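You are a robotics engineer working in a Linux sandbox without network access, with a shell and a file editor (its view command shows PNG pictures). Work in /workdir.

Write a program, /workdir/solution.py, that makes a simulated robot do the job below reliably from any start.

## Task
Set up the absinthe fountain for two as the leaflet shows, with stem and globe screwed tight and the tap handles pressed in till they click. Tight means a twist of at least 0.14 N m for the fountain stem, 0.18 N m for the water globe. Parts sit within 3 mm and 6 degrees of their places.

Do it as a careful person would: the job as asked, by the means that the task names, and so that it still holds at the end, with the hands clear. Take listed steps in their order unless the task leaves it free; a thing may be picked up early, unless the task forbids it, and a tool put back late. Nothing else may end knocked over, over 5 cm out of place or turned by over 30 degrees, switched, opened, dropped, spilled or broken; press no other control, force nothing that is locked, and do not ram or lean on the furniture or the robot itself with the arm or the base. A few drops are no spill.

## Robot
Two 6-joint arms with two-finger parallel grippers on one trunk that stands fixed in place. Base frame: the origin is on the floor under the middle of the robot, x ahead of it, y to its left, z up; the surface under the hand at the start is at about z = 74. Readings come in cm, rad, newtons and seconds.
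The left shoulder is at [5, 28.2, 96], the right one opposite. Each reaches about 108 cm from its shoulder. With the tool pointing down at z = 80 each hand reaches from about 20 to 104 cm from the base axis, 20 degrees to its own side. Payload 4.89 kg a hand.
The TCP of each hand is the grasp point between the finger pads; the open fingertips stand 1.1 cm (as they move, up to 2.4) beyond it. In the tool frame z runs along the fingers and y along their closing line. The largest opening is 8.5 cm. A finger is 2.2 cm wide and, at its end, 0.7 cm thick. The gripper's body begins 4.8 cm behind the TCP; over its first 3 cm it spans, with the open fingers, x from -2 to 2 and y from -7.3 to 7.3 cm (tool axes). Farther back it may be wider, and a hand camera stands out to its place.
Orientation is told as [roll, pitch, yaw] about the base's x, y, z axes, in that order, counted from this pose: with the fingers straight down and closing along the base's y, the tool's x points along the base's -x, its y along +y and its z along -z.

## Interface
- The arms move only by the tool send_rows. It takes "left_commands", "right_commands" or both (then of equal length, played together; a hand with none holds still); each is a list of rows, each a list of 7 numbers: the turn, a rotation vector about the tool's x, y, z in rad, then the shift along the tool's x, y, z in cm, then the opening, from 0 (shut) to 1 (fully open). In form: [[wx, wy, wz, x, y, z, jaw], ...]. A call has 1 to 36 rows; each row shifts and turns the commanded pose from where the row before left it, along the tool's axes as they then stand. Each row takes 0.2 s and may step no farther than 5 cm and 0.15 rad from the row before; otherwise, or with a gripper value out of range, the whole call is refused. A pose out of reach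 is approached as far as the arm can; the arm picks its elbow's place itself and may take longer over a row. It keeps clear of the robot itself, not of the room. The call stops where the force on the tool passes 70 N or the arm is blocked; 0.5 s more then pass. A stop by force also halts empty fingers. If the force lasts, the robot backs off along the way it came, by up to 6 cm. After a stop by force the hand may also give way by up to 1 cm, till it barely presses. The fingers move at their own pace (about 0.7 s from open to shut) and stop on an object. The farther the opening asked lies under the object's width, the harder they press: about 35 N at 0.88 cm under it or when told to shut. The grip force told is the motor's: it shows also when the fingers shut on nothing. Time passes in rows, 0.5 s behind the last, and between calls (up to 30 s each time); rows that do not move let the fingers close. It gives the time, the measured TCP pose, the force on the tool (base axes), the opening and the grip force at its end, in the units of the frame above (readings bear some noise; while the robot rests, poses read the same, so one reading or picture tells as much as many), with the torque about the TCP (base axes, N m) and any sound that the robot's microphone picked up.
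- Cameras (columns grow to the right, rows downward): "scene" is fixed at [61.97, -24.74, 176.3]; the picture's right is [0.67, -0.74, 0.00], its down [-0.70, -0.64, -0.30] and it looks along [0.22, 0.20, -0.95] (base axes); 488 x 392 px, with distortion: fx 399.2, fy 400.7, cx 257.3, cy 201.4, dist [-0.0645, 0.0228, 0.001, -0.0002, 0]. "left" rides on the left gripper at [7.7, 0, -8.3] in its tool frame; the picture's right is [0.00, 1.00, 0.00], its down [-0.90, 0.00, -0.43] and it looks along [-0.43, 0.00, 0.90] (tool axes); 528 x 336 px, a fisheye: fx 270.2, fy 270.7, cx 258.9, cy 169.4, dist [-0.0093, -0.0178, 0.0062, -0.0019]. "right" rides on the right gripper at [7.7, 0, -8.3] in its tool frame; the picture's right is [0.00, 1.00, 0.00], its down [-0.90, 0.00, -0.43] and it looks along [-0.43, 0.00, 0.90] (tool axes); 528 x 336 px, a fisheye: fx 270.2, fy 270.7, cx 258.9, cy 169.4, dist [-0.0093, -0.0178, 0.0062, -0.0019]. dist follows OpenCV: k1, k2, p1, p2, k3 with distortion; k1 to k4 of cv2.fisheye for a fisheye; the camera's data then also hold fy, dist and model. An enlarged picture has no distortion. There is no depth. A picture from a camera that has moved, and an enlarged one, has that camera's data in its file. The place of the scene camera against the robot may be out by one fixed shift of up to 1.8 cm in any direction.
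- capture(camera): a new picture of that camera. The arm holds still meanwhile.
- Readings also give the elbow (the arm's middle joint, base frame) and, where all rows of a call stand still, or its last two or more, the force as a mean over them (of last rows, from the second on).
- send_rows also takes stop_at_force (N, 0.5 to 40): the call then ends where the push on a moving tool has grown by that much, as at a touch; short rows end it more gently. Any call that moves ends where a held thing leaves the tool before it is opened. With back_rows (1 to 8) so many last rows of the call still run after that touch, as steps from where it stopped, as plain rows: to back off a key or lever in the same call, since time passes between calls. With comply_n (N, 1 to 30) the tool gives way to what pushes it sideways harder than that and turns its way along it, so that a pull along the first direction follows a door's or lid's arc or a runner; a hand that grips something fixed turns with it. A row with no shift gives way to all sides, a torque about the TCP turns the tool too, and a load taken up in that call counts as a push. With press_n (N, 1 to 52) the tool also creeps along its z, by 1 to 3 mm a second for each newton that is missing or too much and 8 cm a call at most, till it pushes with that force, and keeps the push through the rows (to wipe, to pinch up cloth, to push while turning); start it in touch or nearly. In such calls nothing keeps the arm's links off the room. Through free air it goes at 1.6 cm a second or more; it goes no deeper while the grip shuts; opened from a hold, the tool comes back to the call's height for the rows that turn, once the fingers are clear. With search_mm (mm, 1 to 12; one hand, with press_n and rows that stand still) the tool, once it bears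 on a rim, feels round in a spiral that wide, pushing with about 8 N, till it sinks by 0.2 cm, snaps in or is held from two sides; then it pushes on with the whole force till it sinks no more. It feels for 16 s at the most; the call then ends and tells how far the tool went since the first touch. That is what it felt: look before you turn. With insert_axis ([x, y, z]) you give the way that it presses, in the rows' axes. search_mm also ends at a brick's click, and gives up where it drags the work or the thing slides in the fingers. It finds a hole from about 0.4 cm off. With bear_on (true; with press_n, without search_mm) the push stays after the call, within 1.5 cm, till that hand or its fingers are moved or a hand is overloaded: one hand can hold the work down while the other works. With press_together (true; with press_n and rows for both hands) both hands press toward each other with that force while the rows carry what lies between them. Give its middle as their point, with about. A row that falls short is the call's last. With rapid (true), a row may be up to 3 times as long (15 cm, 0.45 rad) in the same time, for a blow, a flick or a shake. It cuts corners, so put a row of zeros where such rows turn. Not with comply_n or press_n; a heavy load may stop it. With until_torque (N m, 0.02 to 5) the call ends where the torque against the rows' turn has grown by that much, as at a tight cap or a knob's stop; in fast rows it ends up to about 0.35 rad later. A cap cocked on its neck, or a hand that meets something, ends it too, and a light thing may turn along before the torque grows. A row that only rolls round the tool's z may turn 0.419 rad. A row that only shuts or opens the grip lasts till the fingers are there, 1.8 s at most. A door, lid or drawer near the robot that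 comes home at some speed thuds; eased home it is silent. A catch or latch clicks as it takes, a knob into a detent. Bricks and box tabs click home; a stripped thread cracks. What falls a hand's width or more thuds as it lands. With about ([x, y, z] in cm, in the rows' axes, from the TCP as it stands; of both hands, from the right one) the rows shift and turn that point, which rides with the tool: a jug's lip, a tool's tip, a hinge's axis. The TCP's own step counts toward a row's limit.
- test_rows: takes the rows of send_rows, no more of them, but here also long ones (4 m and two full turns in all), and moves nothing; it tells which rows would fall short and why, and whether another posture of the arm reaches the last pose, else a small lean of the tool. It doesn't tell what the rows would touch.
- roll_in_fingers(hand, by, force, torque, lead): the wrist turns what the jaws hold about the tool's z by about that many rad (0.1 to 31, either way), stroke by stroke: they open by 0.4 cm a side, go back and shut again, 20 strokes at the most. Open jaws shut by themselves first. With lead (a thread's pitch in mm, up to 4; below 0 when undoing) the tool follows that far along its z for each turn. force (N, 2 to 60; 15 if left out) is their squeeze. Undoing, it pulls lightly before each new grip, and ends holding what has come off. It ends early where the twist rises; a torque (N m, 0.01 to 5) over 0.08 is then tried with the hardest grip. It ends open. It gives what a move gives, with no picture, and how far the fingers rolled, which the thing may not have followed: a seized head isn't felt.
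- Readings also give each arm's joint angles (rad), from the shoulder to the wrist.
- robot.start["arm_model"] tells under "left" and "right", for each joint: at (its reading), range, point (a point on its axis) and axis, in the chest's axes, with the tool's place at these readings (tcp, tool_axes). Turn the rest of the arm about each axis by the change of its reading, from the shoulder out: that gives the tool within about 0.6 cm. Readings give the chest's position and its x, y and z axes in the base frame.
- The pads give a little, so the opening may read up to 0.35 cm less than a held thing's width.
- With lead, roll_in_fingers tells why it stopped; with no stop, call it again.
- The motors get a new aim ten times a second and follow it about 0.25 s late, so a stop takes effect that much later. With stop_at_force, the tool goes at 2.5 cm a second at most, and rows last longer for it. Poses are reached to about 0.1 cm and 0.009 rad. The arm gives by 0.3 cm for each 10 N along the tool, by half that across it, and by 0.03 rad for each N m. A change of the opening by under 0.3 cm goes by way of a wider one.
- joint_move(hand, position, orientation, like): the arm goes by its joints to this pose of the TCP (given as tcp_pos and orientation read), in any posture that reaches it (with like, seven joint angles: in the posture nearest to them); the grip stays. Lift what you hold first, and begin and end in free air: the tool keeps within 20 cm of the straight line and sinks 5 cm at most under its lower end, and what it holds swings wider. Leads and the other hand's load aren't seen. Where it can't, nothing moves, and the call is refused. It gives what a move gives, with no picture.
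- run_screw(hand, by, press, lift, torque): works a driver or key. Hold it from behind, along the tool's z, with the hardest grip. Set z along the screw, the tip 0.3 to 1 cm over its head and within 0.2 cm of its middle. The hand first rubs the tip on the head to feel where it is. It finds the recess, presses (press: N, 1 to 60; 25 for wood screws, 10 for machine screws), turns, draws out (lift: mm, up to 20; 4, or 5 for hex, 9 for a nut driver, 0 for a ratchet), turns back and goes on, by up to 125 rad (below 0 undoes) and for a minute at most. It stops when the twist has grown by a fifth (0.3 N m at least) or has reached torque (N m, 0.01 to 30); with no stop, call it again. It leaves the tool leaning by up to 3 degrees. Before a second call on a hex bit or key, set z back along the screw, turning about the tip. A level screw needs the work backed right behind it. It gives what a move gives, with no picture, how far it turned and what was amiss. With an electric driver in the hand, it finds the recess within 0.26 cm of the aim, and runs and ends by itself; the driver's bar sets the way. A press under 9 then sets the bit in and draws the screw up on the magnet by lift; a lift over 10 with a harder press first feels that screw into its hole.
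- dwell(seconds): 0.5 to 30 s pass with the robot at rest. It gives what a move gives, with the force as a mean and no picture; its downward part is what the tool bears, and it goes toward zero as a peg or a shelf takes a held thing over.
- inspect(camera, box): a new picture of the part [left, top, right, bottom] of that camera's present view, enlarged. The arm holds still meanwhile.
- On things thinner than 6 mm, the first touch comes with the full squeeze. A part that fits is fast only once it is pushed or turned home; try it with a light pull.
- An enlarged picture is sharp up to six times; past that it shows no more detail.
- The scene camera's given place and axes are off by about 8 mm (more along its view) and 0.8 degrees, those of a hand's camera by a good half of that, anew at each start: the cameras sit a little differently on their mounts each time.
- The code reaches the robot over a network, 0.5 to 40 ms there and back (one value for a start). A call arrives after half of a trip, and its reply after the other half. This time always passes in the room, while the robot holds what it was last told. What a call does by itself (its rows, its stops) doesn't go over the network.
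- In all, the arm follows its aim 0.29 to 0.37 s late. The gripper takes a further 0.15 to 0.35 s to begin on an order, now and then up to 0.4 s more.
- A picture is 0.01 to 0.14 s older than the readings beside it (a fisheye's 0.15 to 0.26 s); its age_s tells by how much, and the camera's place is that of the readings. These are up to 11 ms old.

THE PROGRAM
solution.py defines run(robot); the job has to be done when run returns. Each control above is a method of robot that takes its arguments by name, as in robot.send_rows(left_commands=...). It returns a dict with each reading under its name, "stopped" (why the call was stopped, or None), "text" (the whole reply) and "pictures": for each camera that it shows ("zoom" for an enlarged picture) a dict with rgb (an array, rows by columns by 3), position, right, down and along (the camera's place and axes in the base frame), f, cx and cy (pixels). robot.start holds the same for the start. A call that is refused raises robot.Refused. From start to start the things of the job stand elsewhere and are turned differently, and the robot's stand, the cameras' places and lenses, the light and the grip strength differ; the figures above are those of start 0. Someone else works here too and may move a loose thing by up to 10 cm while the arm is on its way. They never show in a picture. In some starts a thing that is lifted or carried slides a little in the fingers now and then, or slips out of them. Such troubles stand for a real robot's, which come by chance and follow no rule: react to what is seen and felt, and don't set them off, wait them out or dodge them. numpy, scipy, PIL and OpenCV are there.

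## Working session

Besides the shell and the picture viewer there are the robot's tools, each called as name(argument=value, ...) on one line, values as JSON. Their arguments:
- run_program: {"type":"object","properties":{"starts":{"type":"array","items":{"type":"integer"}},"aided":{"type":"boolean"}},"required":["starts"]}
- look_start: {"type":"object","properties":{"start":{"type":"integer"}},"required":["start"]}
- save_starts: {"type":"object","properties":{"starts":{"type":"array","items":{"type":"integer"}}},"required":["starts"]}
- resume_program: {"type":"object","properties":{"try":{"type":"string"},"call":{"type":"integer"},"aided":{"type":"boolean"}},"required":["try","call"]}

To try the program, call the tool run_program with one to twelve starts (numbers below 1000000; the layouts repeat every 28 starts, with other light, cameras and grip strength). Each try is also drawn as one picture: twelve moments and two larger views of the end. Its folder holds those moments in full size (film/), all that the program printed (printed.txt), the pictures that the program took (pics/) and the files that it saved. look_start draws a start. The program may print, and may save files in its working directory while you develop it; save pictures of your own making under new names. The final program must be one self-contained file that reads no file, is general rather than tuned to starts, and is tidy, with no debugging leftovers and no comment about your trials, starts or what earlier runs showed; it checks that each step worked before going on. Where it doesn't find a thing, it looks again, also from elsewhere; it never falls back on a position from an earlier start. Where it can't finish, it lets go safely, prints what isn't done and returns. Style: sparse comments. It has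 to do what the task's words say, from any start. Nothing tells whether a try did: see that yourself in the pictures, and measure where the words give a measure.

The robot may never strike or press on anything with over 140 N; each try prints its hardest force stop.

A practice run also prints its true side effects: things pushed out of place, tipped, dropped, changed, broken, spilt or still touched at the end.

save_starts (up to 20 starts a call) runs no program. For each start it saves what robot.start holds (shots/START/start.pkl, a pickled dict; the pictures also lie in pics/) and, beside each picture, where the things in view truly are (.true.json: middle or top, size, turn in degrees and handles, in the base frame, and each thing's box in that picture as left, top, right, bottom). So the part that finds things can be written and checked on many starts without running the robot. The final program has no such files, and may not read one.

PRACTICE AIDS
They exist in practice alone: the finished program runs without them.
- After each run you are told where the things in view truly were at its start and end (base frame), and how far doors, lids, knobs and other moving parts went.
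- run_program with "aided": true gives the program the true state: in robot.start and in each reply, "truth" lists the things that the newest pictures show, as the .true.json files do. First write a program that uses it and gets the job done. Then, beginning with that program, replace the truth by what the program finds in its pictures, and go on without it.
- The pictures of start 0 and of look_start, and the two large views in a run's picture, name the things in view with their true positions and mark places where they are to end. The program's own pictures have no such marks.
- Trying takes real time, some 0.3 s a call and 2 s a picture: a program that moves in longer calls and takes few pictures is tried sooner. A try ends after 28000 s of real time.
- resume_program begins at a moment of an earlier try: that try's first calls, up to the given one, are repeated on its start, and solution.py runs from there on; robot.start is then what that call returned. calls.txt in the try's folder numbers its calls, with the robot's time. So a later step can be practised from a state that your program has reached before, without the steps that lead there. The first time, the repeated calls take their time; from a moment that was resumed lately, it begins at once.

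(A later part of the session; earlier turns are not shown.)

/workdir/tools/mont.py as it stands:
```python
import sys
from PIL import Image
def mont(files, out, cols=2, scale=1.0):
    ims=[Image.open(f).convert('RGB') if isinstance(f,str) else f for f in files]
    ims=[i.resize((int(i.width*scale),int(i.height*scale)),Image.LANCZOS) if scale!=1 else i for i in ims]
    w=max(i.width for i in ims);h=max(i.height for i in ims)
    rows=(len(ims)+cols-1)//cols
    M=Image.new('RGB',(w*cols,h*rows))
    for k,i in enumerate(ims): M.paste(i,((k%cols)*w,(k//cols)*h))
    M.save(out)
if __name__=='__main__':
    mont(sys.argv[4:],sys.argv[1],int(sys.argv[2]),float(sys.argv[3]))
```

View /workdir/view/a.png

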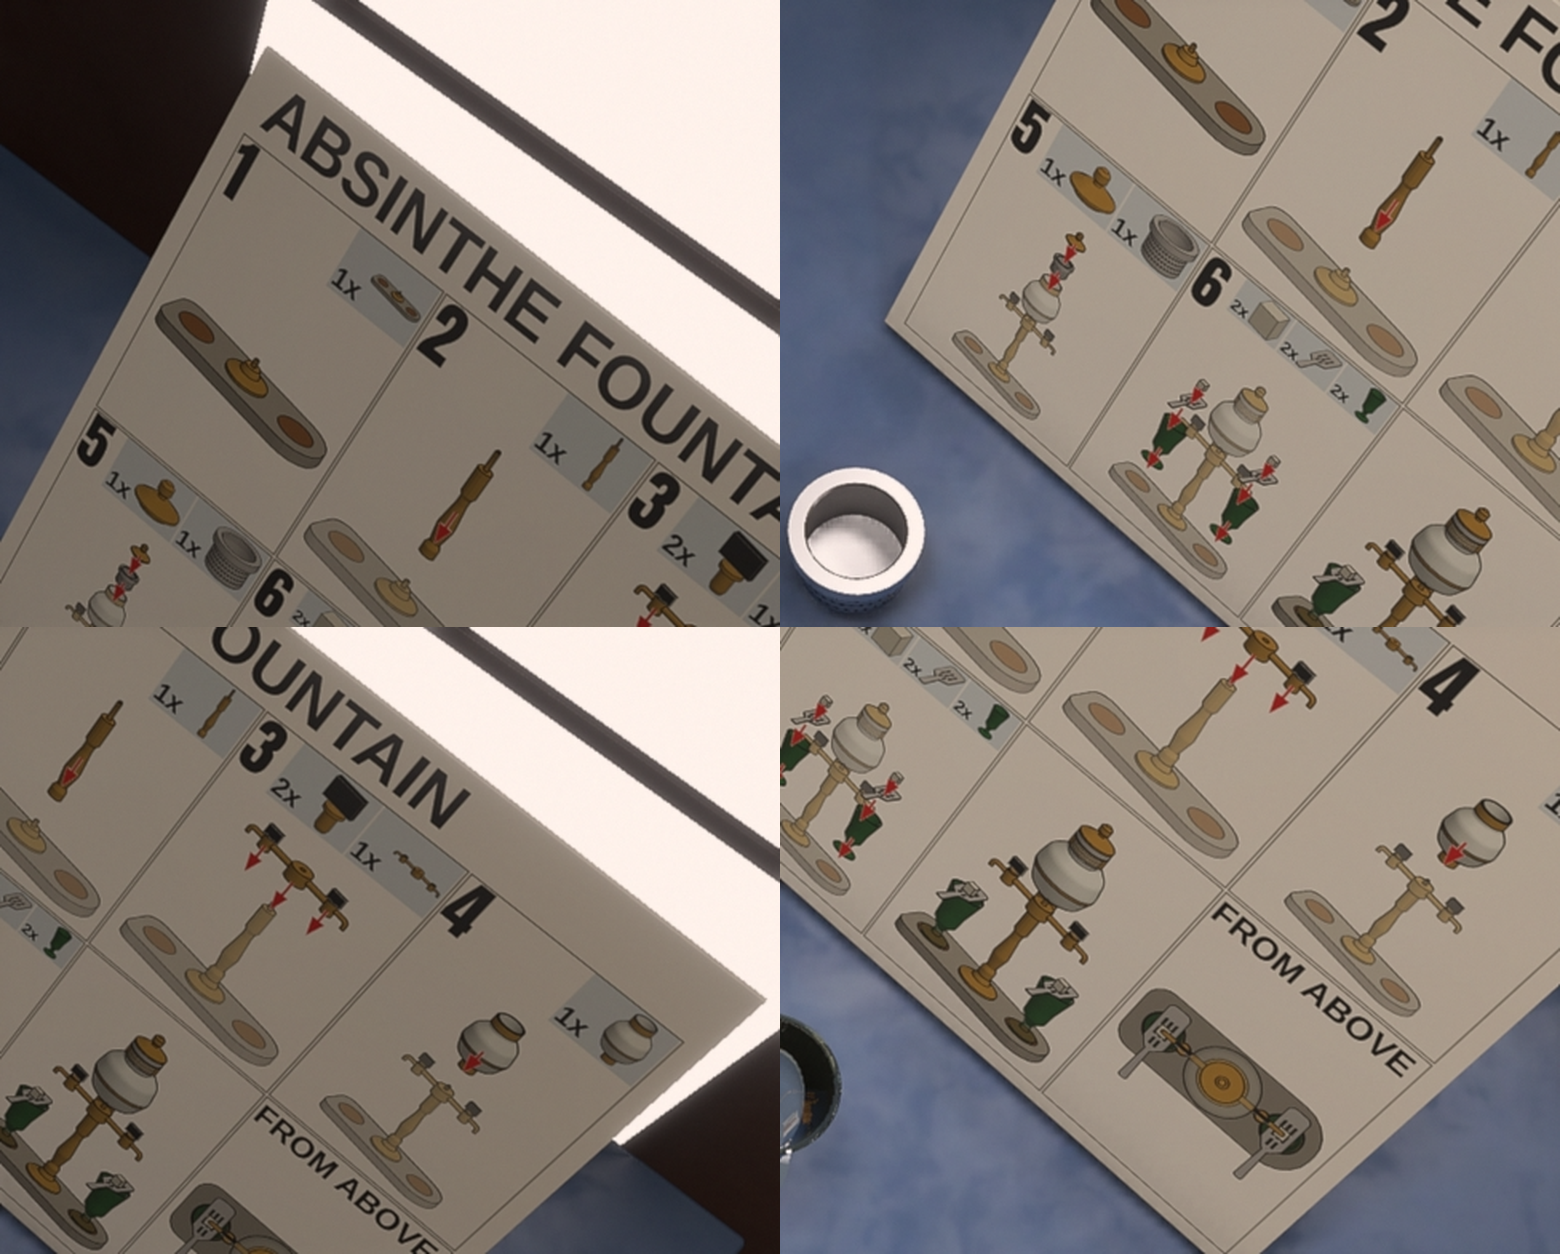

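View /workdir/view/b.png

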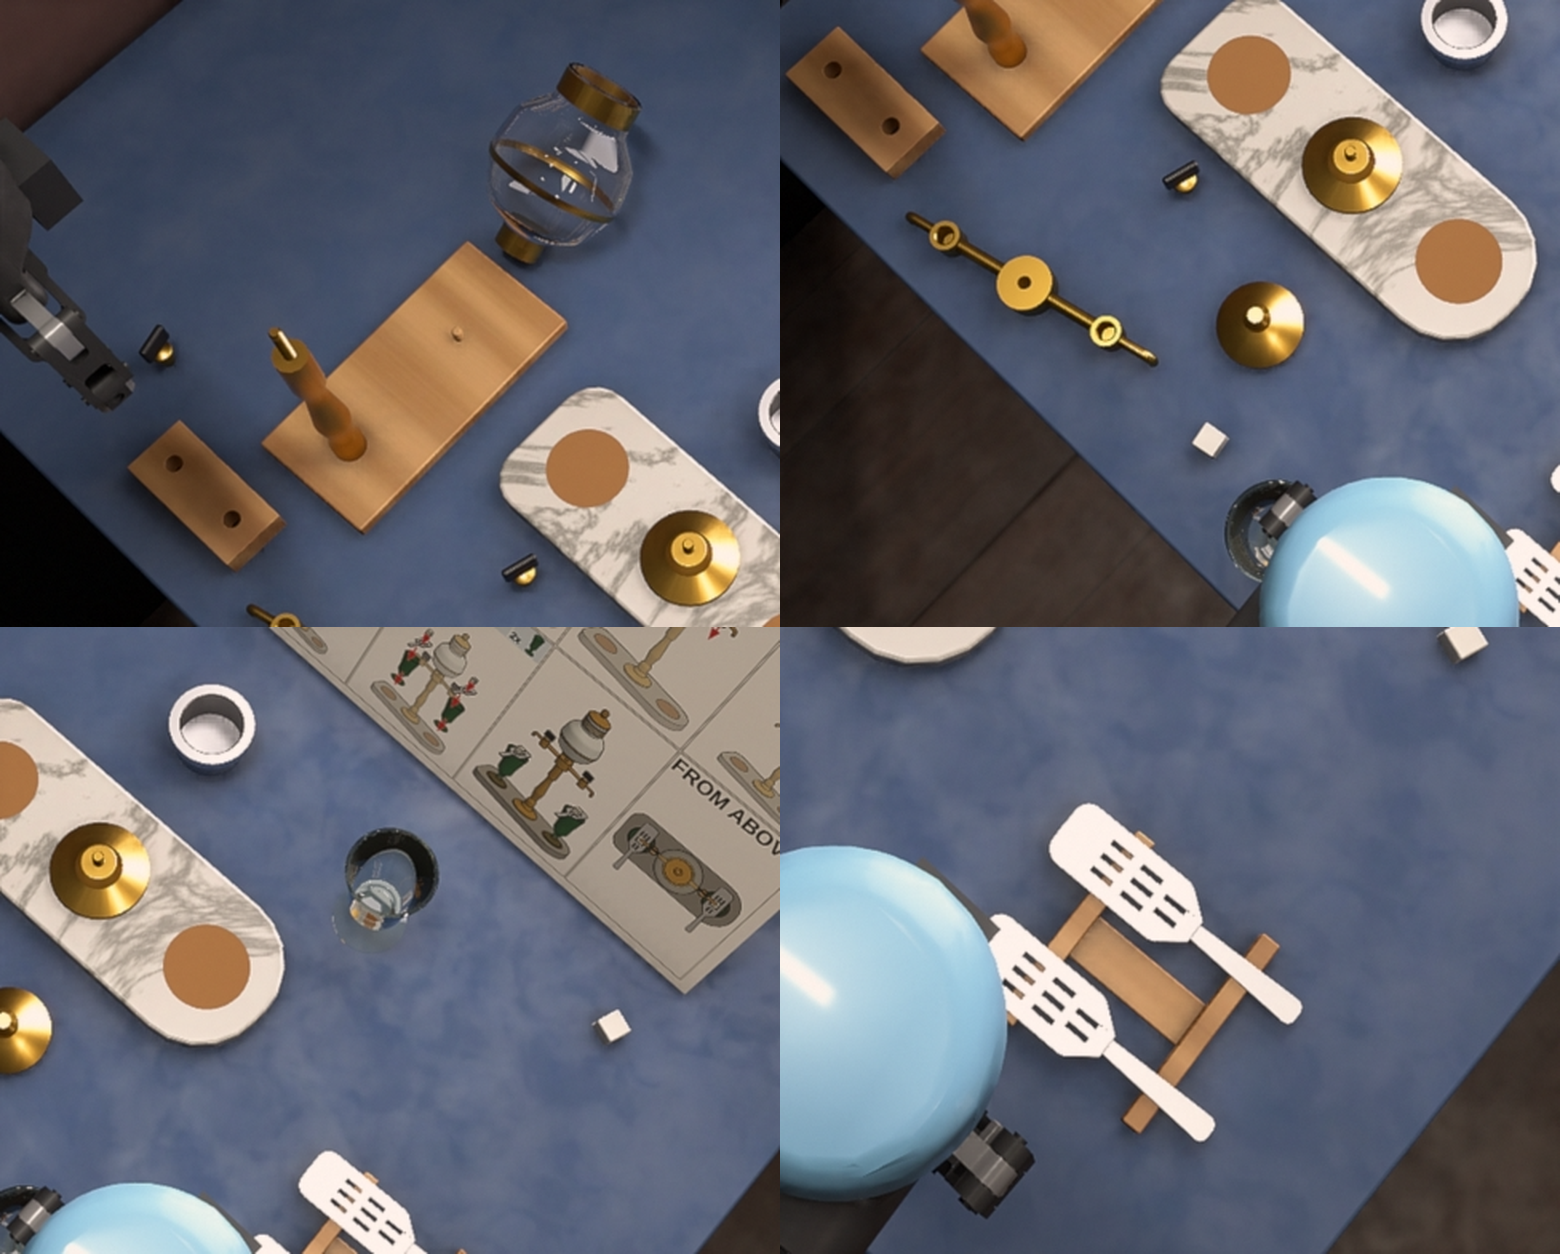

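```bash
cd /workdir; python3 tools/mont.py view/a.png 4 1.0 $(for i in 0 1 2 3 4 5 6 7 8 9 10 11; do echo shots/$i/pics/000_scene.png; done); python3 tools/mont.py view/b.png 4 1.0 $(for i in 12 13 14 15 16 17 18 19; do echo shots/$i/pics/000_scene.png; done)
cat > tools/truth.py <<'EOF'
import json,sys,glob,pickle,os
def things(s):
    T=[]
    for c in ('scene','left','right'):
        for t in json.load(open(f'/workdir/shots/{s}/pics/000_{c}.true.json'))['things']:
            if not any(u['name']==t['name'] and u['centre']==t['centre'] for u in T): T.append(t)
    return T
if __name__=='__main__':
    S=[int(a) for a in sys.argv[1:]]
    names=sorted({t['name'] for s in S for t in things(s)})
    for n in names:
        print('==',n)
        for s in S:
            print(s,' | '.join(f"{t['centre']} {t['size']} y{t['yaw']:.0f} t{t['tilt']}" for t in things(s) if t['name']==n))
EOF
python3 tools/truth.py $(seq 0 19)
```

```text
== absinthe glass
0 [93.4, -17.3, 79.3] [5.8, 5.8, 10.6] y88 t0 | [62.3, -15.8, 79.3] [5.8, 5.8, 10.6] y-172 t0
1 [90.2, -12.8, 79.3] [5.8, 5.8, 10.6] y120 t0 | [89.2, -29.4, 79.3] [5.8, 5.8, 10.6] y39 t0
2 [87.6, -22.7, 79.3] [5.8, 5.8, 10.6] y102 t0 | [99.4, -12.1, 79.3] [5.8, 5.8, 10.6] y122 t0
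3 [86.0, -27.9, 79.3] [5.8, 5.8, 10.6] y116 t0 | [97.5, -28.5, 79.3] [5.8, 5.8, 10.6] y47 t0
4 [62.6, -11.8, 79.3] [5.8, 5.8, 10.6] y-1 t0 | [48.7, -10.1, 79.3] [5.8, 5.8, 10.6] y-154 t0
5 [77.3, -21.8, 79.3] [5.8, 5.8, 10.6] y-168 t0 | [88.7, -15.8, 79.3] [5.8, 5.8, 10.6] y-112 t0
6 [93.7, -33.9, 79.3] [5.8, 5.8, 10.6] y-155 t0 | [73.2, -10.2, 79.3] [5.8, 5.8, 10.6] y-172 t0
7 [77.5, -22.2, 79.3] [5.8, 5.8, 10.6] y18 t0 | [97.2, -1.0, 79.3] [5.8, 5.8, 10.6] y168 t0
8 [34.7, 2.4, 79.3] [5.8, 5.8, 10.6] y-172 t0 | [50.8, -16.3, 79.3] [5.8, 5.8, 10.6] y-74 t0
9 [93.4, -21.1, 79.3] [5.8, 5.8, 10.6] y-3 t0 | [92.3, -30.6, 79.3] [5.8, 5.8, 10.6] y5 t0
10 [84.9, -29.7, 79.3] [5.8, 5.8, 10.6] y-134 t0 | [95.4, -13.3, 79.3] [5.8, 5.8, 10.6] y-97 t0
11 [57.8, 14.9, 79.3] [5.8, 5.8, 10.6] y-27 t0 | [60.4, -14.5, 79.3] [5.8, 5.8, 10.6] y-76 t0
12 [91.4, -27.2, 79.3] [5.8, 5.8, 10.6] y-168 t0 | [95.5, -7.7, 79.3] [5.8, 5.8, 10.6] y-105 t0
13 [83.4, -17.6, 79.3] [5.8, 5.8, 10.6] y63 t0 | [83.7, -30.7, 79.3] [5.8, 5.8, 10.6] y93 t0
14 [54.0, -13.0, 79.3] [5.8, 5.8, 10.6] y70 t0 | [42.7, -12.9, 79.3] [5.8, 5.8, 10.6] y-70 t0
15 [96.2, -20.1, 79.3] [5.8, 5.8, 10.6] y67 t0 | [79.2, -34.9, 79.3] [5.8, 5.8, 10.6] y-71 t0
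16 [97.8, -33.7, 79.3] [5.8, 5.8, 10.6] y9 t0 | [95.8, -14.0, 79.3] [5.8, 5.8, 10.6] y-108 t0
17 [92.2, -28.3, 79.3] [5.8, 5.8, 10.6] y18 t0 | [82.8, -23.6, 79.3] [5.8, 5.8, 10.6] y-50 t0
18 [81.6, -23.5, 79.3] [5.8, 5.8, 10.6] y-43 t0 | [86.9, -33.6, 79.3] [5.8, 5.8, 10.6] y30 t0
19 [82.3, -26.7, 79.3] [5.8, 5.8, 10.6] y-120 t0 | [94.7, -29.0, 79.3] [5.8, 5.8, 10.6] y-121 t0
== drying block
0 [63.8, 26.0, 75.0] [10.4, 4.8, 2.0] y-90 t0
1 [63.8, 36.0, 75.0] [10.4, 4.8, 2.0] y-90 t0
2 [68.8, 36.0, 75.0] [10.4, 4.8, 2.0] y-90 t0
3 [63.8, 26.0, 75.0] [10.4, 4.8, 2.0] y-90 t0
4 
5 [63.8, 36.0, 75.0] [10.4, 4.8, 2.0] y-90 t0
6 [68.8, 31.0, 75.0] [10.4, 4.8, 2.0] y-90 t0
7 [63.8, 26.0, 75.0] [10.4, 4.8, 2.0] y-90 t0
8 
9 [68.8, 36.0, 75.0] [10.4, 4.8, 2.0] y-90 t0
10 [63.8, 26.0, 75.0] [10.4, 4.8, 2.0] y-90 t0
11 [84.7, 44.0, 75.0] [10.4, 4.8, 2.0] y-135 t0
12 [63.8, 31.0, 75.0] [10.4, 4.8, 2.0] y-90 t0
13 [63.8, 31.0, 75.0] [10.4, 4.8, 2.0] y-90 t0
14 
15 [63.8, 26.0, 75.0] [10.4, 4.8, 2.0] y-90 t0
16 [68.8, 31.0, 75.0] [10.4, 4.8, 2.0] y-90 t0
17 [63.8, 31.0, 75.0] [10.4, 4.8, 2.0] y-90 t0
18 [63.8, 26.0, 75.0] [10.4, 4.8, 2.0] y-90 t0
19 [63.8, 26.0, 75.0] [10.4, 4.8, 2.0] y-90 t0
== fountain base
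0 [83.0, -2.0, 76.6] [29.0, 11.0, 5.2] y-90 t0
1 [88.3, 12.5, 76.6] [29.0, 11.0, 5.2] y99 t0
2 [88.0, 8.0, 76.6] [29.0, 11.0, 5.2] y-90 t0
3 [84.8, -4.0, 76.6] [29.0, 11.0, 5.2] y-85 t0
4 [83.0, -8.0, 76.6] [29.0, 11.0, 5.2] y180 t0
5 [83.6, 6.1, 76.6] [29.0, 11.0, 5.2] y-97 t0
6 [95.1, 4.4, 76.6] [29.0, 11.0, 5.2] y76 t0
7 [83.0, -2.0, 76.6] [29.0, 11.0, 5.2] y-90 t0
8 [70.9, -10.1, 76.6] [29.0, 11.0, 5.2] y-179 t0
9 [94.7, 10.9, 76.6] [29.0, 11.0, 5.2] y-84 t0
10 [83.0, -2.0, 76.6] [29.0, 11.0, 5.2] y-90 t0
11 [78.5, 10.6, 76.6] [29.0, 11.0, 5.2] y-135 t0
12 [83.6, 0.3, 76.6] [29.0, 11.0, 5.2] y-90 t0
13 [87.5, 5.8, 76.6] [29.0, 11.0, 5.2] y84 t0
14 [75.0, -7.6, 76.6] [29.0, 11.0, 5.2] y-180 t0
15 [83.0, -2.0, 76.6] [29.0, 11.0, 5.2] y-90 t0
16 [90.4, 8.4, 76.6] [29.0, 11.0, 5.2] y90 t0
17 [83.0, 3.0, 76.6] [29.0, 11.0, 5.2] y-90 t0
18 [87.3, -2.9, 76.6] [29.0, 11.0, 5.2] y-92 t0
19 [81.9, -0.1, 76.6] [29.0, 11.0, 5.2] y-86 t0
== fountain lid
0 [71.1, -4.8, 76.0] [5.8, 5.8, 4.0] y-88 t0
1 [73.4, -1.0, 76.0] [5.8, 5.8, 4.0] y35 t0
2 [100.5, 1.9, 76.0] [5.8, 5.8, 4.0] y-171 t0
3 [69.4, -12.3, 76.0] [5.8, 5.8, 4.0] y-20 t0
4 [72.2, -19.9, 76.0] [5.8, 5.8, 4.0] y-71 t0
5 [70.8, -0.2, 76.0] [5.8, 5.8, 4.0] y-21 t0
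6 [78.5, 10.8, 76.0] [5.8, 5.8, 4.0] y-27 t0
7 [72.9, -10.6, 76.0] [5.8, 5.8, 4.0] y3 t0
8 [67.2, 2.2, 76.0] [5.8, 5.8, 4.0] y-101 t0
9 [83.6, -15.5, 76.0] [5.8, 5.8, 4.0] y44 t0
10 [95.4, -1.2, 76.0] [5.8, 5.8, 4.0] y-6 t0
11 [56.0, -5.0, 76.0] [5.8, 5.8, 4.0] y120 t0
12 [71.1, 2.1, 76.0] [5.8, 5.8, 4.0] y11 t0
13 [75.7, -5.7, 76.0] [5.8, 5.8, 4.0] y12 t0
14 [82.2, 10.0, 76.0] [5.8, 5.8, 4.0] y125 t0
15 [84.4, -24.1, 76.0] [5.8, 5.8, 4.0] y-68 t0
16 [85.9, -15.6, 76.0] [5.8, 5.8, 4.0] y46 t0
17 [72.2, -7.8, 76.0] [5.8, 5.8, 4.0] y-8 t0
18 [71.2, -14.8, 76.0] [5.8, 5.8, 4.0] y-104 t0
19 [95.9, -13.6, 76.0] [5.8, 5.8, 4.0] y35 t0
== fountain stem
0 [73.1, 21.3, 84.3] [2.6, 2.6, 18.3] y2 t0
1 [77.0, 37.3, 84.3] [2.6, 2.6, 18.3] y-4 t0
2 [85.6, 33.5, 84.3] [2.6, 2.6, 18.3] y-1 t0
3 [83.3, 19.3, 84.3] [2.6, 2.6, 18.3] y22 t0
4 [106.5, -10.5, 84.3] [2.6, 2.6, 18.3] y-89 t0
5 [84.0, 35.3, 84.3] [2.6, 2.6, 18.3] y-2 t0
6 [80.2, 33.8, 84.3] [2.6, 2.6, 18.3] y-2 t0
7 [80.0, 23.0, 84.3] [2.6, 2.6, 18.3] y11 t0
8 [97.9, -11.5, 84.3] [2.6, 2.6, 18.3] y-63 t0
9 [81.7, 35.7, 84.3] [2.6, 2.6, 18.3] y-1 t0
10 [78.0, 26.4, 84.3] [2.6, 2.6, 18.3] y6 t0
11 [98.2, 34.3, 84.3] [2.6, 2.6, 18.3] y-57 t0
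12 [79.9, 31.6, 84.3] [2.6, 2.6, 18.3] y-2 t0
13 [77.4, 28.2, 84.3] [2.6, 2.6, 18.3] y15 t0
14 [104.3, -10.1, 84.3] [2.6, 2.6, 18.3] y-119 t0
15 [74.6, 26.1, 84.3] [2.6, 2.6, 18.3] y19 t0
16 [86.7, 34.8, 84.3] [2.6, 2.6, 18.3] y-16 t0
17 [77.1, 29.4, 84.3] [2.6, 2.6, 18.3] y11 t0
18 [83.5, 21.1, 84.3] [2.6, 2.6, 18.3] y23 t0
19 [75.8, 24.5, 84.3] [2.6, 2.6, 18.3] y29 t0
== ice basket
0 [95.4, -0.9, 75.9] [5.8, 5.8, 3.9] y-173 t0
1 [64.9, -2.2, 75.9] [5.8, 5.8, 3.9] y-90 t0
2 [66.1, 0.9, 75.9] [5.8, 5.8, 3.9] y168 t0
3 [71.4, 10.6, 75.9] [5.8, 5.8, 3.9] y170 t0
4 [75.4, 4.5, 75.9] [5.8, 5.8, 3.9] y-22 t0
5 [61.7, 0.5, 75.9] [5.8, 5.8, 3.9] y101 t0
6 [86.9, -18.9, 75.9] [5.8, 5.8, 3.9] y-167 t0
7 [63.7, -17.5, 75.9] [5.8, 5.8, 3.9] y-160 t0
8 [67.4, 13.0, 75.9] [5.8, 5.8, 3.9] y-78 t0
9 [74.0, -5.4, 75.9] [5.8, 5.8, 3.9] y13 t0
10 [67.3, -13.4, 75.9] [5.8, 5.8, 3.9] y163 t0
11 [46.4, -11.3, 75.9] [5.8, 5.8, 3.9] y75 t0
12 [76.3, -23.0, 75.9] [5.8, 5.8, 3.9] y-74 t0
13 [65.3, -5.4, 75.9] [5.8, 5.8, 3.9] y140 t0
14 [71.5, 7.1, 75.9] [5.8, 5.8, 3.9] y-78 t0
15 [62.7, -4.6, 75.9] [5.8, 5.8, 3.9] y-129 t0
16 [82.8, -32.5, 75.9] [5.8, 5.8, 3.9] y115 t0
17 [62.6, -5.2, 75.9] [5.8, 5.8, 3.9] y125 t0
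18 [62.8, -14.0, 75.9] [5.8, 5.8, 3.9] y-97 t0
19 [68.2, -13.1, 75.9] [5.8, 5.8, 3.9] y134 t0
== leaflet
0 
1 
2 
3 
4 [75.9, -37.2, 87.3] [42.0, 19.3, 26.5] y178 t0
5 
6 
7 
8 [59.6, -36.7, 87.3] [42.0, 19.3, 26.5] y178 t0
9 
10 
11 
12 
13 
14 [54.9, -35.3, 87.3] [42.0, 19.3, 26.5] y-171 t0
15 
16 
17 
18 
19 
== peg board
0 
1 
2 
3 
4 
5 
6 
7 
8 
9 
10 
11 
12 
13 
14 
15 
16 
17 [83.4, 30.7, 75.1] [10.0, 21.0, 2.2] y-79 t0
18 
19 
== slotted spoon
0 [71.4, -32.5, 75.3] [13.9, 3.4, 0.2] y-87 t0 | [78.2, -32.2, 75.3] [13.9, 3.4, 0.2] y-87 t0
1 [63.1, -17.2, 75.3] [13.9, 3.4, 0.2] y-90 t0 | [69.9, -17.2, 75.3] [13.9, 3.4, 0.2] y-90 t0
2 [71.5, -17.7, 75.3] [13.9, 3.4, 0.2] y-120 t0 | [77.4, -21.0, 75.3] [13.9, 3.4, 0.2] y-120 t0
3 [64.2, -32.6, 75.3] [13.9, 3.4, 0.2] y-78 t0 | [70.8, -31.2, 75.3] [13.9, 3.4, 0.2] y-78 t0
4 [62.6, 12.8, 75.3] [13.9, 3.4, 0.2] y171 t0 | [61.5, 6.1, 75.3] [13.9, 3.4, 0.2] y171 t0
5 [62.6, -16.6, 75.3] [13.9, 3.4, 0.2] y-85 t0 | [69.4, -15.9, 75.3] [13.9, 3.4, 0.2] y-85 t0
6 [69.1, -25.4, 75.3] [13.9, 3.4, 0.2] y-98 t0 | [75.9, -26.3, 75.3] [13.9, 3.4, 0.2] y-98 t0
7 [61.1, -30.0, 75.3] [13.9, 3.4, 0.2] y-88 t0 | [67.9, -29.8, 75.3] [13.9, 3.4, 0.2] y-88 t0
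8 [47.0, 8.4, 75.3] [13.9, 3.4, 0.2] y-174 t0 | [47.7, 1.6, 75.3] [13.9, 3.4, 0.2] y-174 t0
9 [66.7, -18.5, 75.3] [13.9, 3.4, 0.2] y-96 t0 | [73.5, -19.3, 75.3] [13.9, 3.4, 0.2] y-96 t0
10 [68.0, -33.4, 75.3] [13.9, 3.4, 0.2] y-98 t0 | [74.8, -34.4, 75.3] [13.9, 3.4, 0.2] y-98 t0
11 [46.8, 7.5, 75.3] [13.9, 3.4, 0.2] y-138 t0 | [51.4, 2.4, 75.3] [13.9, 3.4, 0.2] y-138 t0
12 [62.1, -23.3, 75.3] [13.9, 3.4, 0.2] y-88 t0 | [68.9, -23.1, 75.3] [13.9, 3.4, 0.2] y-88 t0
13 [66.6, -26.5, 75.3] [13.9, 3.4, 0.2] y-76 t0 | [73.2, -24.8, 75.3] [13.9, 3.4, 0.2] y-76 t0
14 [55.0, 12.5, 75.3] [13.9, 3.4, 0.2] y178 t0 | [54.8, 5.7, 75.3] [13.9, 3.4, 0.2] y178 t0
15 [65.0, -33.8, 75.3] [13.9, 3.4, 0.2] y-90 t0 | [71.8, -33.8, 75.3] [13.9, 3.4, 0.2] y-90 t0
16 [68.3, -21.3, 75.3] [13.9, 3.4, 0.2] y-87 t0 | [75.1, -21.0, 75.3] [13.9, 3.4, 0.2] y-87 t0
17 [65.8, -23.9, 75.3] [13.9, 3.4, 0.2] y-101 t0 | [72.5, -25.1, 75.3] [13.9, 3.4, 0.2] y-101 t0
18 [64.3, -27.5, 75.3] [13.9, 3.4, 0.2] y-98 t0 | [71.0, -28.5, 75.3] [13.9, 3.4, 0.2] y-98 t0
19 [64.1, -27.5, 75.3] [13.9, 3.4, 0.2] y-81 t0 | [70.8, -26.5, 75.3] [13.9, 3.4, 0.2] y-81 t0
== spoon rest
0 [74.8, -32.6, 74.6] [8.5, 11.0, 1.2] y-87 t0
1 [66.5, -17.5, 74.6] [8.5, 11.0, 1.2] y-90 t0
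2 [74.3, -19.6, 74.6] [8.5, 11.0, 1.2] y-120 t0
3 [67.6, -32.1, 74.6] [8.5, 11.0, 1.2] y-78 t0
4 [61.8, 9.5, 74.6] [8.5, 11.0, 1.2] y171 t0
5 [66.1, -16.5, 74.6] [8.5, 11.0, 1.2] y-85 t0
6 [72.5, -26.1, 74.6] [8.5, 11.0, 1.2] y-98 t0
7 [64.5, -30.1, 74.6] [8.5, 11.0, 1.2] y-88 t0
8 [47.1, 5.0, 74.6] [8.5, 11.0, 1.2] y-174 t0
9 [70.1, -19.2, 74.6] [8.5, 11.0, 1.2] y-96 t0
10 [71.4, -34.1, 74.6] [8.5, 11.0, 1.2] y-98 t0
11 [48.9, 4.8, 74.6] [8.5, 11.0, 1.2] y-138 t0
12 [65.5, -23.5, 74.6] [8.5, 11.0, 1.2] y-88 t0
13 [70.0, -25.9, 74.6] [8.5, 11.0, 1.2] y-76 t0
14 [54.7, 9.1, 74.6] [8.5, 11.0, 1.2] y178 t0
15 [68.4, -34.1, 74.6] [8.5, 11.0, 1.2] y-90 t0
16 [71.7, -21.4, 74.6] [8.5, 11.0, 1.2] y-87 t0
17 
18 [67.6, -28.3, 74.6] [8.5, 11.0, 1.2] y-98 t0
19 [67.5, -27.3, 74.6] [8.5, 11.0, 1.2] y-81 t0
== sugar cube
0 [98.2, -33.9, 74.8] [1.6, 1.6, 1.6] y70 t0 | [63.5, -7.7, 74.8] [1.6, 1.6, 1.6] y-81 t0
1 [76.4, -18.2, 74.8] [1.6, 1.6, 1.6] y125 t0 | [61.5, -27.8, 74.8] [1.6, 1.6, 1.6] y34 t0
2 [81.7, -9.4, 74.8] [1.6, 1.6, 1.6] y11 t0 | [92.7, -30.2, 74.8] [1.6, 1.6, 1.6] y90 t0
3 [98.2, -14.4, 74.8] [1.6, 1.6, 1.6] y75 t0 | [71.5, -3.7, 74.8] [1.6, 1.6, 1.6] y170 t0
4 [84.6, -18.3, 74.8] [1.6, 1.6, 1.6] y102 t0 | [80.1, -20.6, 74.8] [1.6, 1.6, 1.6] y131 t0
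5 [83.4, -30.1, 74.8] [1.6, 1.6, 1.6] y-45 t0 | [94.1, 4.3, 74.8] [1.6, 1.6, 1.6] y131 t0
6 [84.3, -33.3, 74.8] [1.6, 1.6, 1.6] y-166 t0 | [71.7, -38.0, 74.8] [1.6, 1.6, 1.6] y-62 t0
7 [95.9, -21.3, 74.8] [1.6, 1.6, 1.6] y-143 t0 | [82.0, -31.7, 74.8] [1.6, 1.6, 1.6] y121 t0
8 [41.1, -11.0, 74.8] [1.6, 1.6, 1.6] y-42 t0 | [58.4, 7.0, 74.8] [1.6, 1.6, 1.6] y64 t0
9 [76.9, 8.8, 74.8] [1.6, 1.6, 1.6] y77 t0 | [84.5, -7.9, 74.8] [1.6, 1.6, 1.6] y-58 t0
10 [60.1, -11.3, 74.8] [1.6, 1.6, 1.6] y-155 t0 | [84.3, -39.1, 74.8] [1.6, 1.6, 1.6] y112 t0
11 [65.9, -1.9, 74.8] [1.6, 1.6, 1.6] y-117 t0 | [55.9, -25.9, 74.8] [1.6, 1.6, 1.6] y-115 t0
12 [94.6, -17.7, 74.8] [1.6, 1.6, 1.6] y164 t0 | [73.8, -16.8, 74.8] [1.6, 1.6, 1.6] y111 t0
13 [93.2, -17.3, 74.8] [1.6, 1.6, 1.6] y106 t0 | [75.0, 13.2, 74.8] [1.6, 1.6, 1.6] y-18 t0
14 [50.6, 0.8, 74.8] [1.6, 1.6, 1.6] y-129 t0 | [39.4, -0.8, 74.8] [1.6, 1.6, 1.6] y74 t0
15 [95.1, -1.0, 74.8] [1.6, 1.6, 1.6] y-128 t0 | [90.1, -40.0, 74.8] [1.6, 1.6, 1.6] y7 t0
16 [93.5, -23.9, 74.8] [1.6, 1.6, 1.6] y-82 t0 | [80.2, -1.4, 74.8] [1.6, 1.6, 1.6] y86 t0
17 [91.3, -19.1, 74.8] [1.6, 1.6, 1.6] y128 t0 | [92.3, 0.0, 74.8] [1.6, 1.6, 1.6] y-136 t0
18 [98.7, -25.8, 74.8] [1.6, 1.6, 1.6] y-154 t0 | [88.3, -23.3, 74.8] [1.6, 1.6, 1.6] y51 t0
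19 [92.4, 5.5, 74.8] [1.6, 1.6, 1.6] y6 t0 | [81.0, -19.4, 74.8] [1.6, 1.6, 1.6] y-145 t0
== tap crossbar
0 [62.5, 8.3, 75.1] [20.1, 3.6, 2.2] y103 t0
1 [65.2, 14.4, 75.1] [20.1, 3.6, 2.2] y-87 t0
2 [73.1, 14.7, 75.1] [20.1, 3.6, 2.2] y130 t0
3 [64.0, 9.1, 75.1] [20.1, 3.6, 2.2] y87 t0
4 [92.9, 5.8, 75.1] [20.1, 3.6, 2.2] y159 t0
5 [69.8, 17.4, 75.1] [20.1, 3.6, 2.2] y-82 t0
6 [69.8, 9.5, 75.1] [20.1, 3.6, 2.2] y-87 t0
7 [63.1, 4.2, 75.1] [20.1, 3.6, 2.2] y79 t0
8 [82.4, 3.0, 75.1] [20.1, 3.6, 2.2] y13 t0
9 [69.8, 11.6, 75.1] [20.1, 3.6, 2.2] y-85 t0
10 [61.3, 5.8, 75.1] [20.1, 3.6, 2.2] y87 t0
11 [82.7, -2.6, 75.1] [20.1, 3.6, 2.2] y-128 t0
12 [62.2, 13.1, 75.1] [20.1, 3.6, 2.2] y95 t0
13 [67.0, 11.2, 75.1] [20.1, 3.6, 2.2] y-84 t0
14 [69.7, -17.0, 75.1] [20.1, 3.6, 2.2] y-2 t0
15 [72.1, 5.2, 75.1] [20.1, 3.6, 2.2] y-98 t0
16 [75.9, 13.7, 75.1] [20.1, 3.6, 2.2] y102 t0
17 [66.3, 9.8, 75.1] [20.1, 3.6, 2.2] y-51 t0
18 [70.0, 3.8, 75.1] [20.1, 3.6, 2.2] y108 t0
19 [63.2, 4.9, 75.1] [20.1, 3.6, 2.2] y76 t0
== tap handle
0 [74.6, 5.7, 75.9] [2.6, 1.7, 3.8] y-15 t0 | [68.8, 36.3, 75.9] [2.6, 1.7, 3.8] y16 t0
1 [72.9, 18.1, 75.9] [2.6, 1.7, 3.8] y-105 t0 | [71.9, 27.9, 75.9] [2.6, 1.7, 3.8] y84 t0
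2 [68.9, 27.0, 75.9] [2.6, 1.7, 3.8] y-73 t0 | [77.5, 33.6, 75.9] [2.6, 1.7, 3.8] y-1 t0
3 [59.3, 35.2, 75.9] [2.6, 1.7, 3.8] y113 t0 | [60.0, -13.0, 75.9] [2.6, 1.7, 3.8] y24 t0
4 [96.5, 14.5, 75.9] [2.6, 1.7, 3.8] y149 t0 | [86.7, 14.2, 75.9] [2.6, 1.7, 3.8] y-32 t0
5 [93.7, 44.0, 75.9] [2.6, 1.7, 3.8] y169 t0 | [84.5, 26.1, 75.9] [2.6, 1.7, 3.8] y-99 t0
6 [63.9, 17.3, 75.9] [2.6, 1.7, 3.8] y-51 t0 | [65.6, 43.4, 75.9] [2.6, 1.7, 3.8] y131 t0
7 [66.5, 35.2, 75.9] [2.6, 1.7, 3.8] y128 t0 | [69.5, 6.7, 75.9] [2.6, 1.7, 3.8] y101 t0
8 [85.1, 13.5, 75.9] [2.6, 1.7, 3.8] y23 t0 | [94.3, 12.3, 75.9] [2.6, 1.7, 3.8] y58 t0
9 [89.4, 49.5, 75.9] [2.6, 1.7, 3.8] y-60 t0 | [63.9, 5.2, 75.9] [2.6, 1.7, 3.8] y128 t0
10 [70.1, 9.5, 75.9] [2.6, 1.7, 3.8] y155 t0 | [72.3, -5.0, 75.9] [2.6, 1.7, 3.8] y13 t0
11 [83.2, 35.9, 75.9] [2.6, 1.7, 3.8] y-52 t0 | [82.9, 30.3, 75.9] [2.6, 1.7, 3.8] y61 t0
12 [74.5, 12.5, 75.9] [2.6, 1.7, 3.8] y-113 t0 | [69.4, 29.1, 75.9] [2.6, 1.7, 3.8] y-16 t0
13 [60.7, 16.0, 75.9] [2.6, 1.7, 3.8] y38 t0 | [59.2, 21.7, 75.9] [2.6, 1.7, 3.8] y39 t0
14 [93.5, 14.1, 75.9] [2.6, 1.7, 3.8] y59 t0 | [93.0, 1.1, 76.2] [2.6, 1.7, 3.8] y-55 t6
15 [63.2, 14.4, 75.9] [2.6, 1.7, 3.8] y58 t0 | [68.1, 39.4, 75.9] [2.6, 1.7, 3.8] y-123 t0
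16 [67.4, 15.9, 75.9] [2.6, 1.7, 3.8] y-148 t0 | [75.6, -1.4, 75.9] [2.6, 1.7, 3.8] y-22 t0
17 [66.9, 47.3, 75.9] [2.6, 1.7, 3.8] y-166 t0 | [74.3, 40.7, 75.9] [2.6, 1.7, 3.8] y162 t0
18 [72.4, 25.7, 75.9] [2.6, 1.7, 3.8] y-118 t0 | [69.7, 17.8, 75.9] [2.6, 1.7, 3.8] y115 t0
19 [62.4, 33.5, 75.9] [2.6, 1.7, 3.8] y-1 t0 | [71.7, 15.5, 75.9] [2.6, 1.7, 3.8] y172 t0
== water globe
0 [97.1, 23.8, 79.3] [10.2, 10.0, 13.5] y93 t54
1 [88.0, 46.3, 80.7] [10.2, 10.0, 13.5] y8 t0
2 [106.3, 30.4, 80.7] [10.2, 10.0, 13.5] y-68 t0
3 [94.8, 18.7, 81.9] [10.2, 10.0, 13.5] y-77 t0
4 [104.6, -29.7, 80.7] [10.2, 10.0, 13.5] y85 t0
5 [93.3, 30.5, 81.9] [10.2, 10.0, 13.5] y1 t0
6 [93.0, 41.7, 80.7] [10.2, 10.0, 13.5] y178 t0
7 [91.6, 34.4, 80.7] [10.2, 10.0, 13.5] y-149 t0
8 [106.4, -7.7, 80.7] [10.2, 10.0, 13.5] y35 t0
9 [101.4, 35.2, 80.7] [10.2, 10.0, 13.5] y78 t0
10 [105.9, 30.3, 79.0] [10.2, 10.0, 13.5] y-141 t71
11 [106.3, 19.8, 81.9] [10.2, 10.0, 13.5] y-142 t0
12 [92.2, 39.2, 80.7] [10.2, 10.0, 13.5] y-57 t0
13 [76.1, 37.4, 80.7] [10.2, 10.0, 13.5] y-139 t0
14 [99.0, -23.7, 81.9] [10.2, 10.0, 13.5] y-165 t0
15 [91.3, 27.1, 81.9] [10.2, 10.0, 13.5] y-177 t0
16 [101.6, 38.5, 80.7] [10.2, 10.0, 13.5] y-158 t0
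17 [102.9, 28.1, 79.0] [10.2, 10.0, 13.5] y97 t71
18 [90.0, 32.9, 80.7] [10.2, 10.0, 13.5] y-80 t0
19 [85.8, 33.5, 81.9] [10.2, 10.0, 13.5] y88 t0
```

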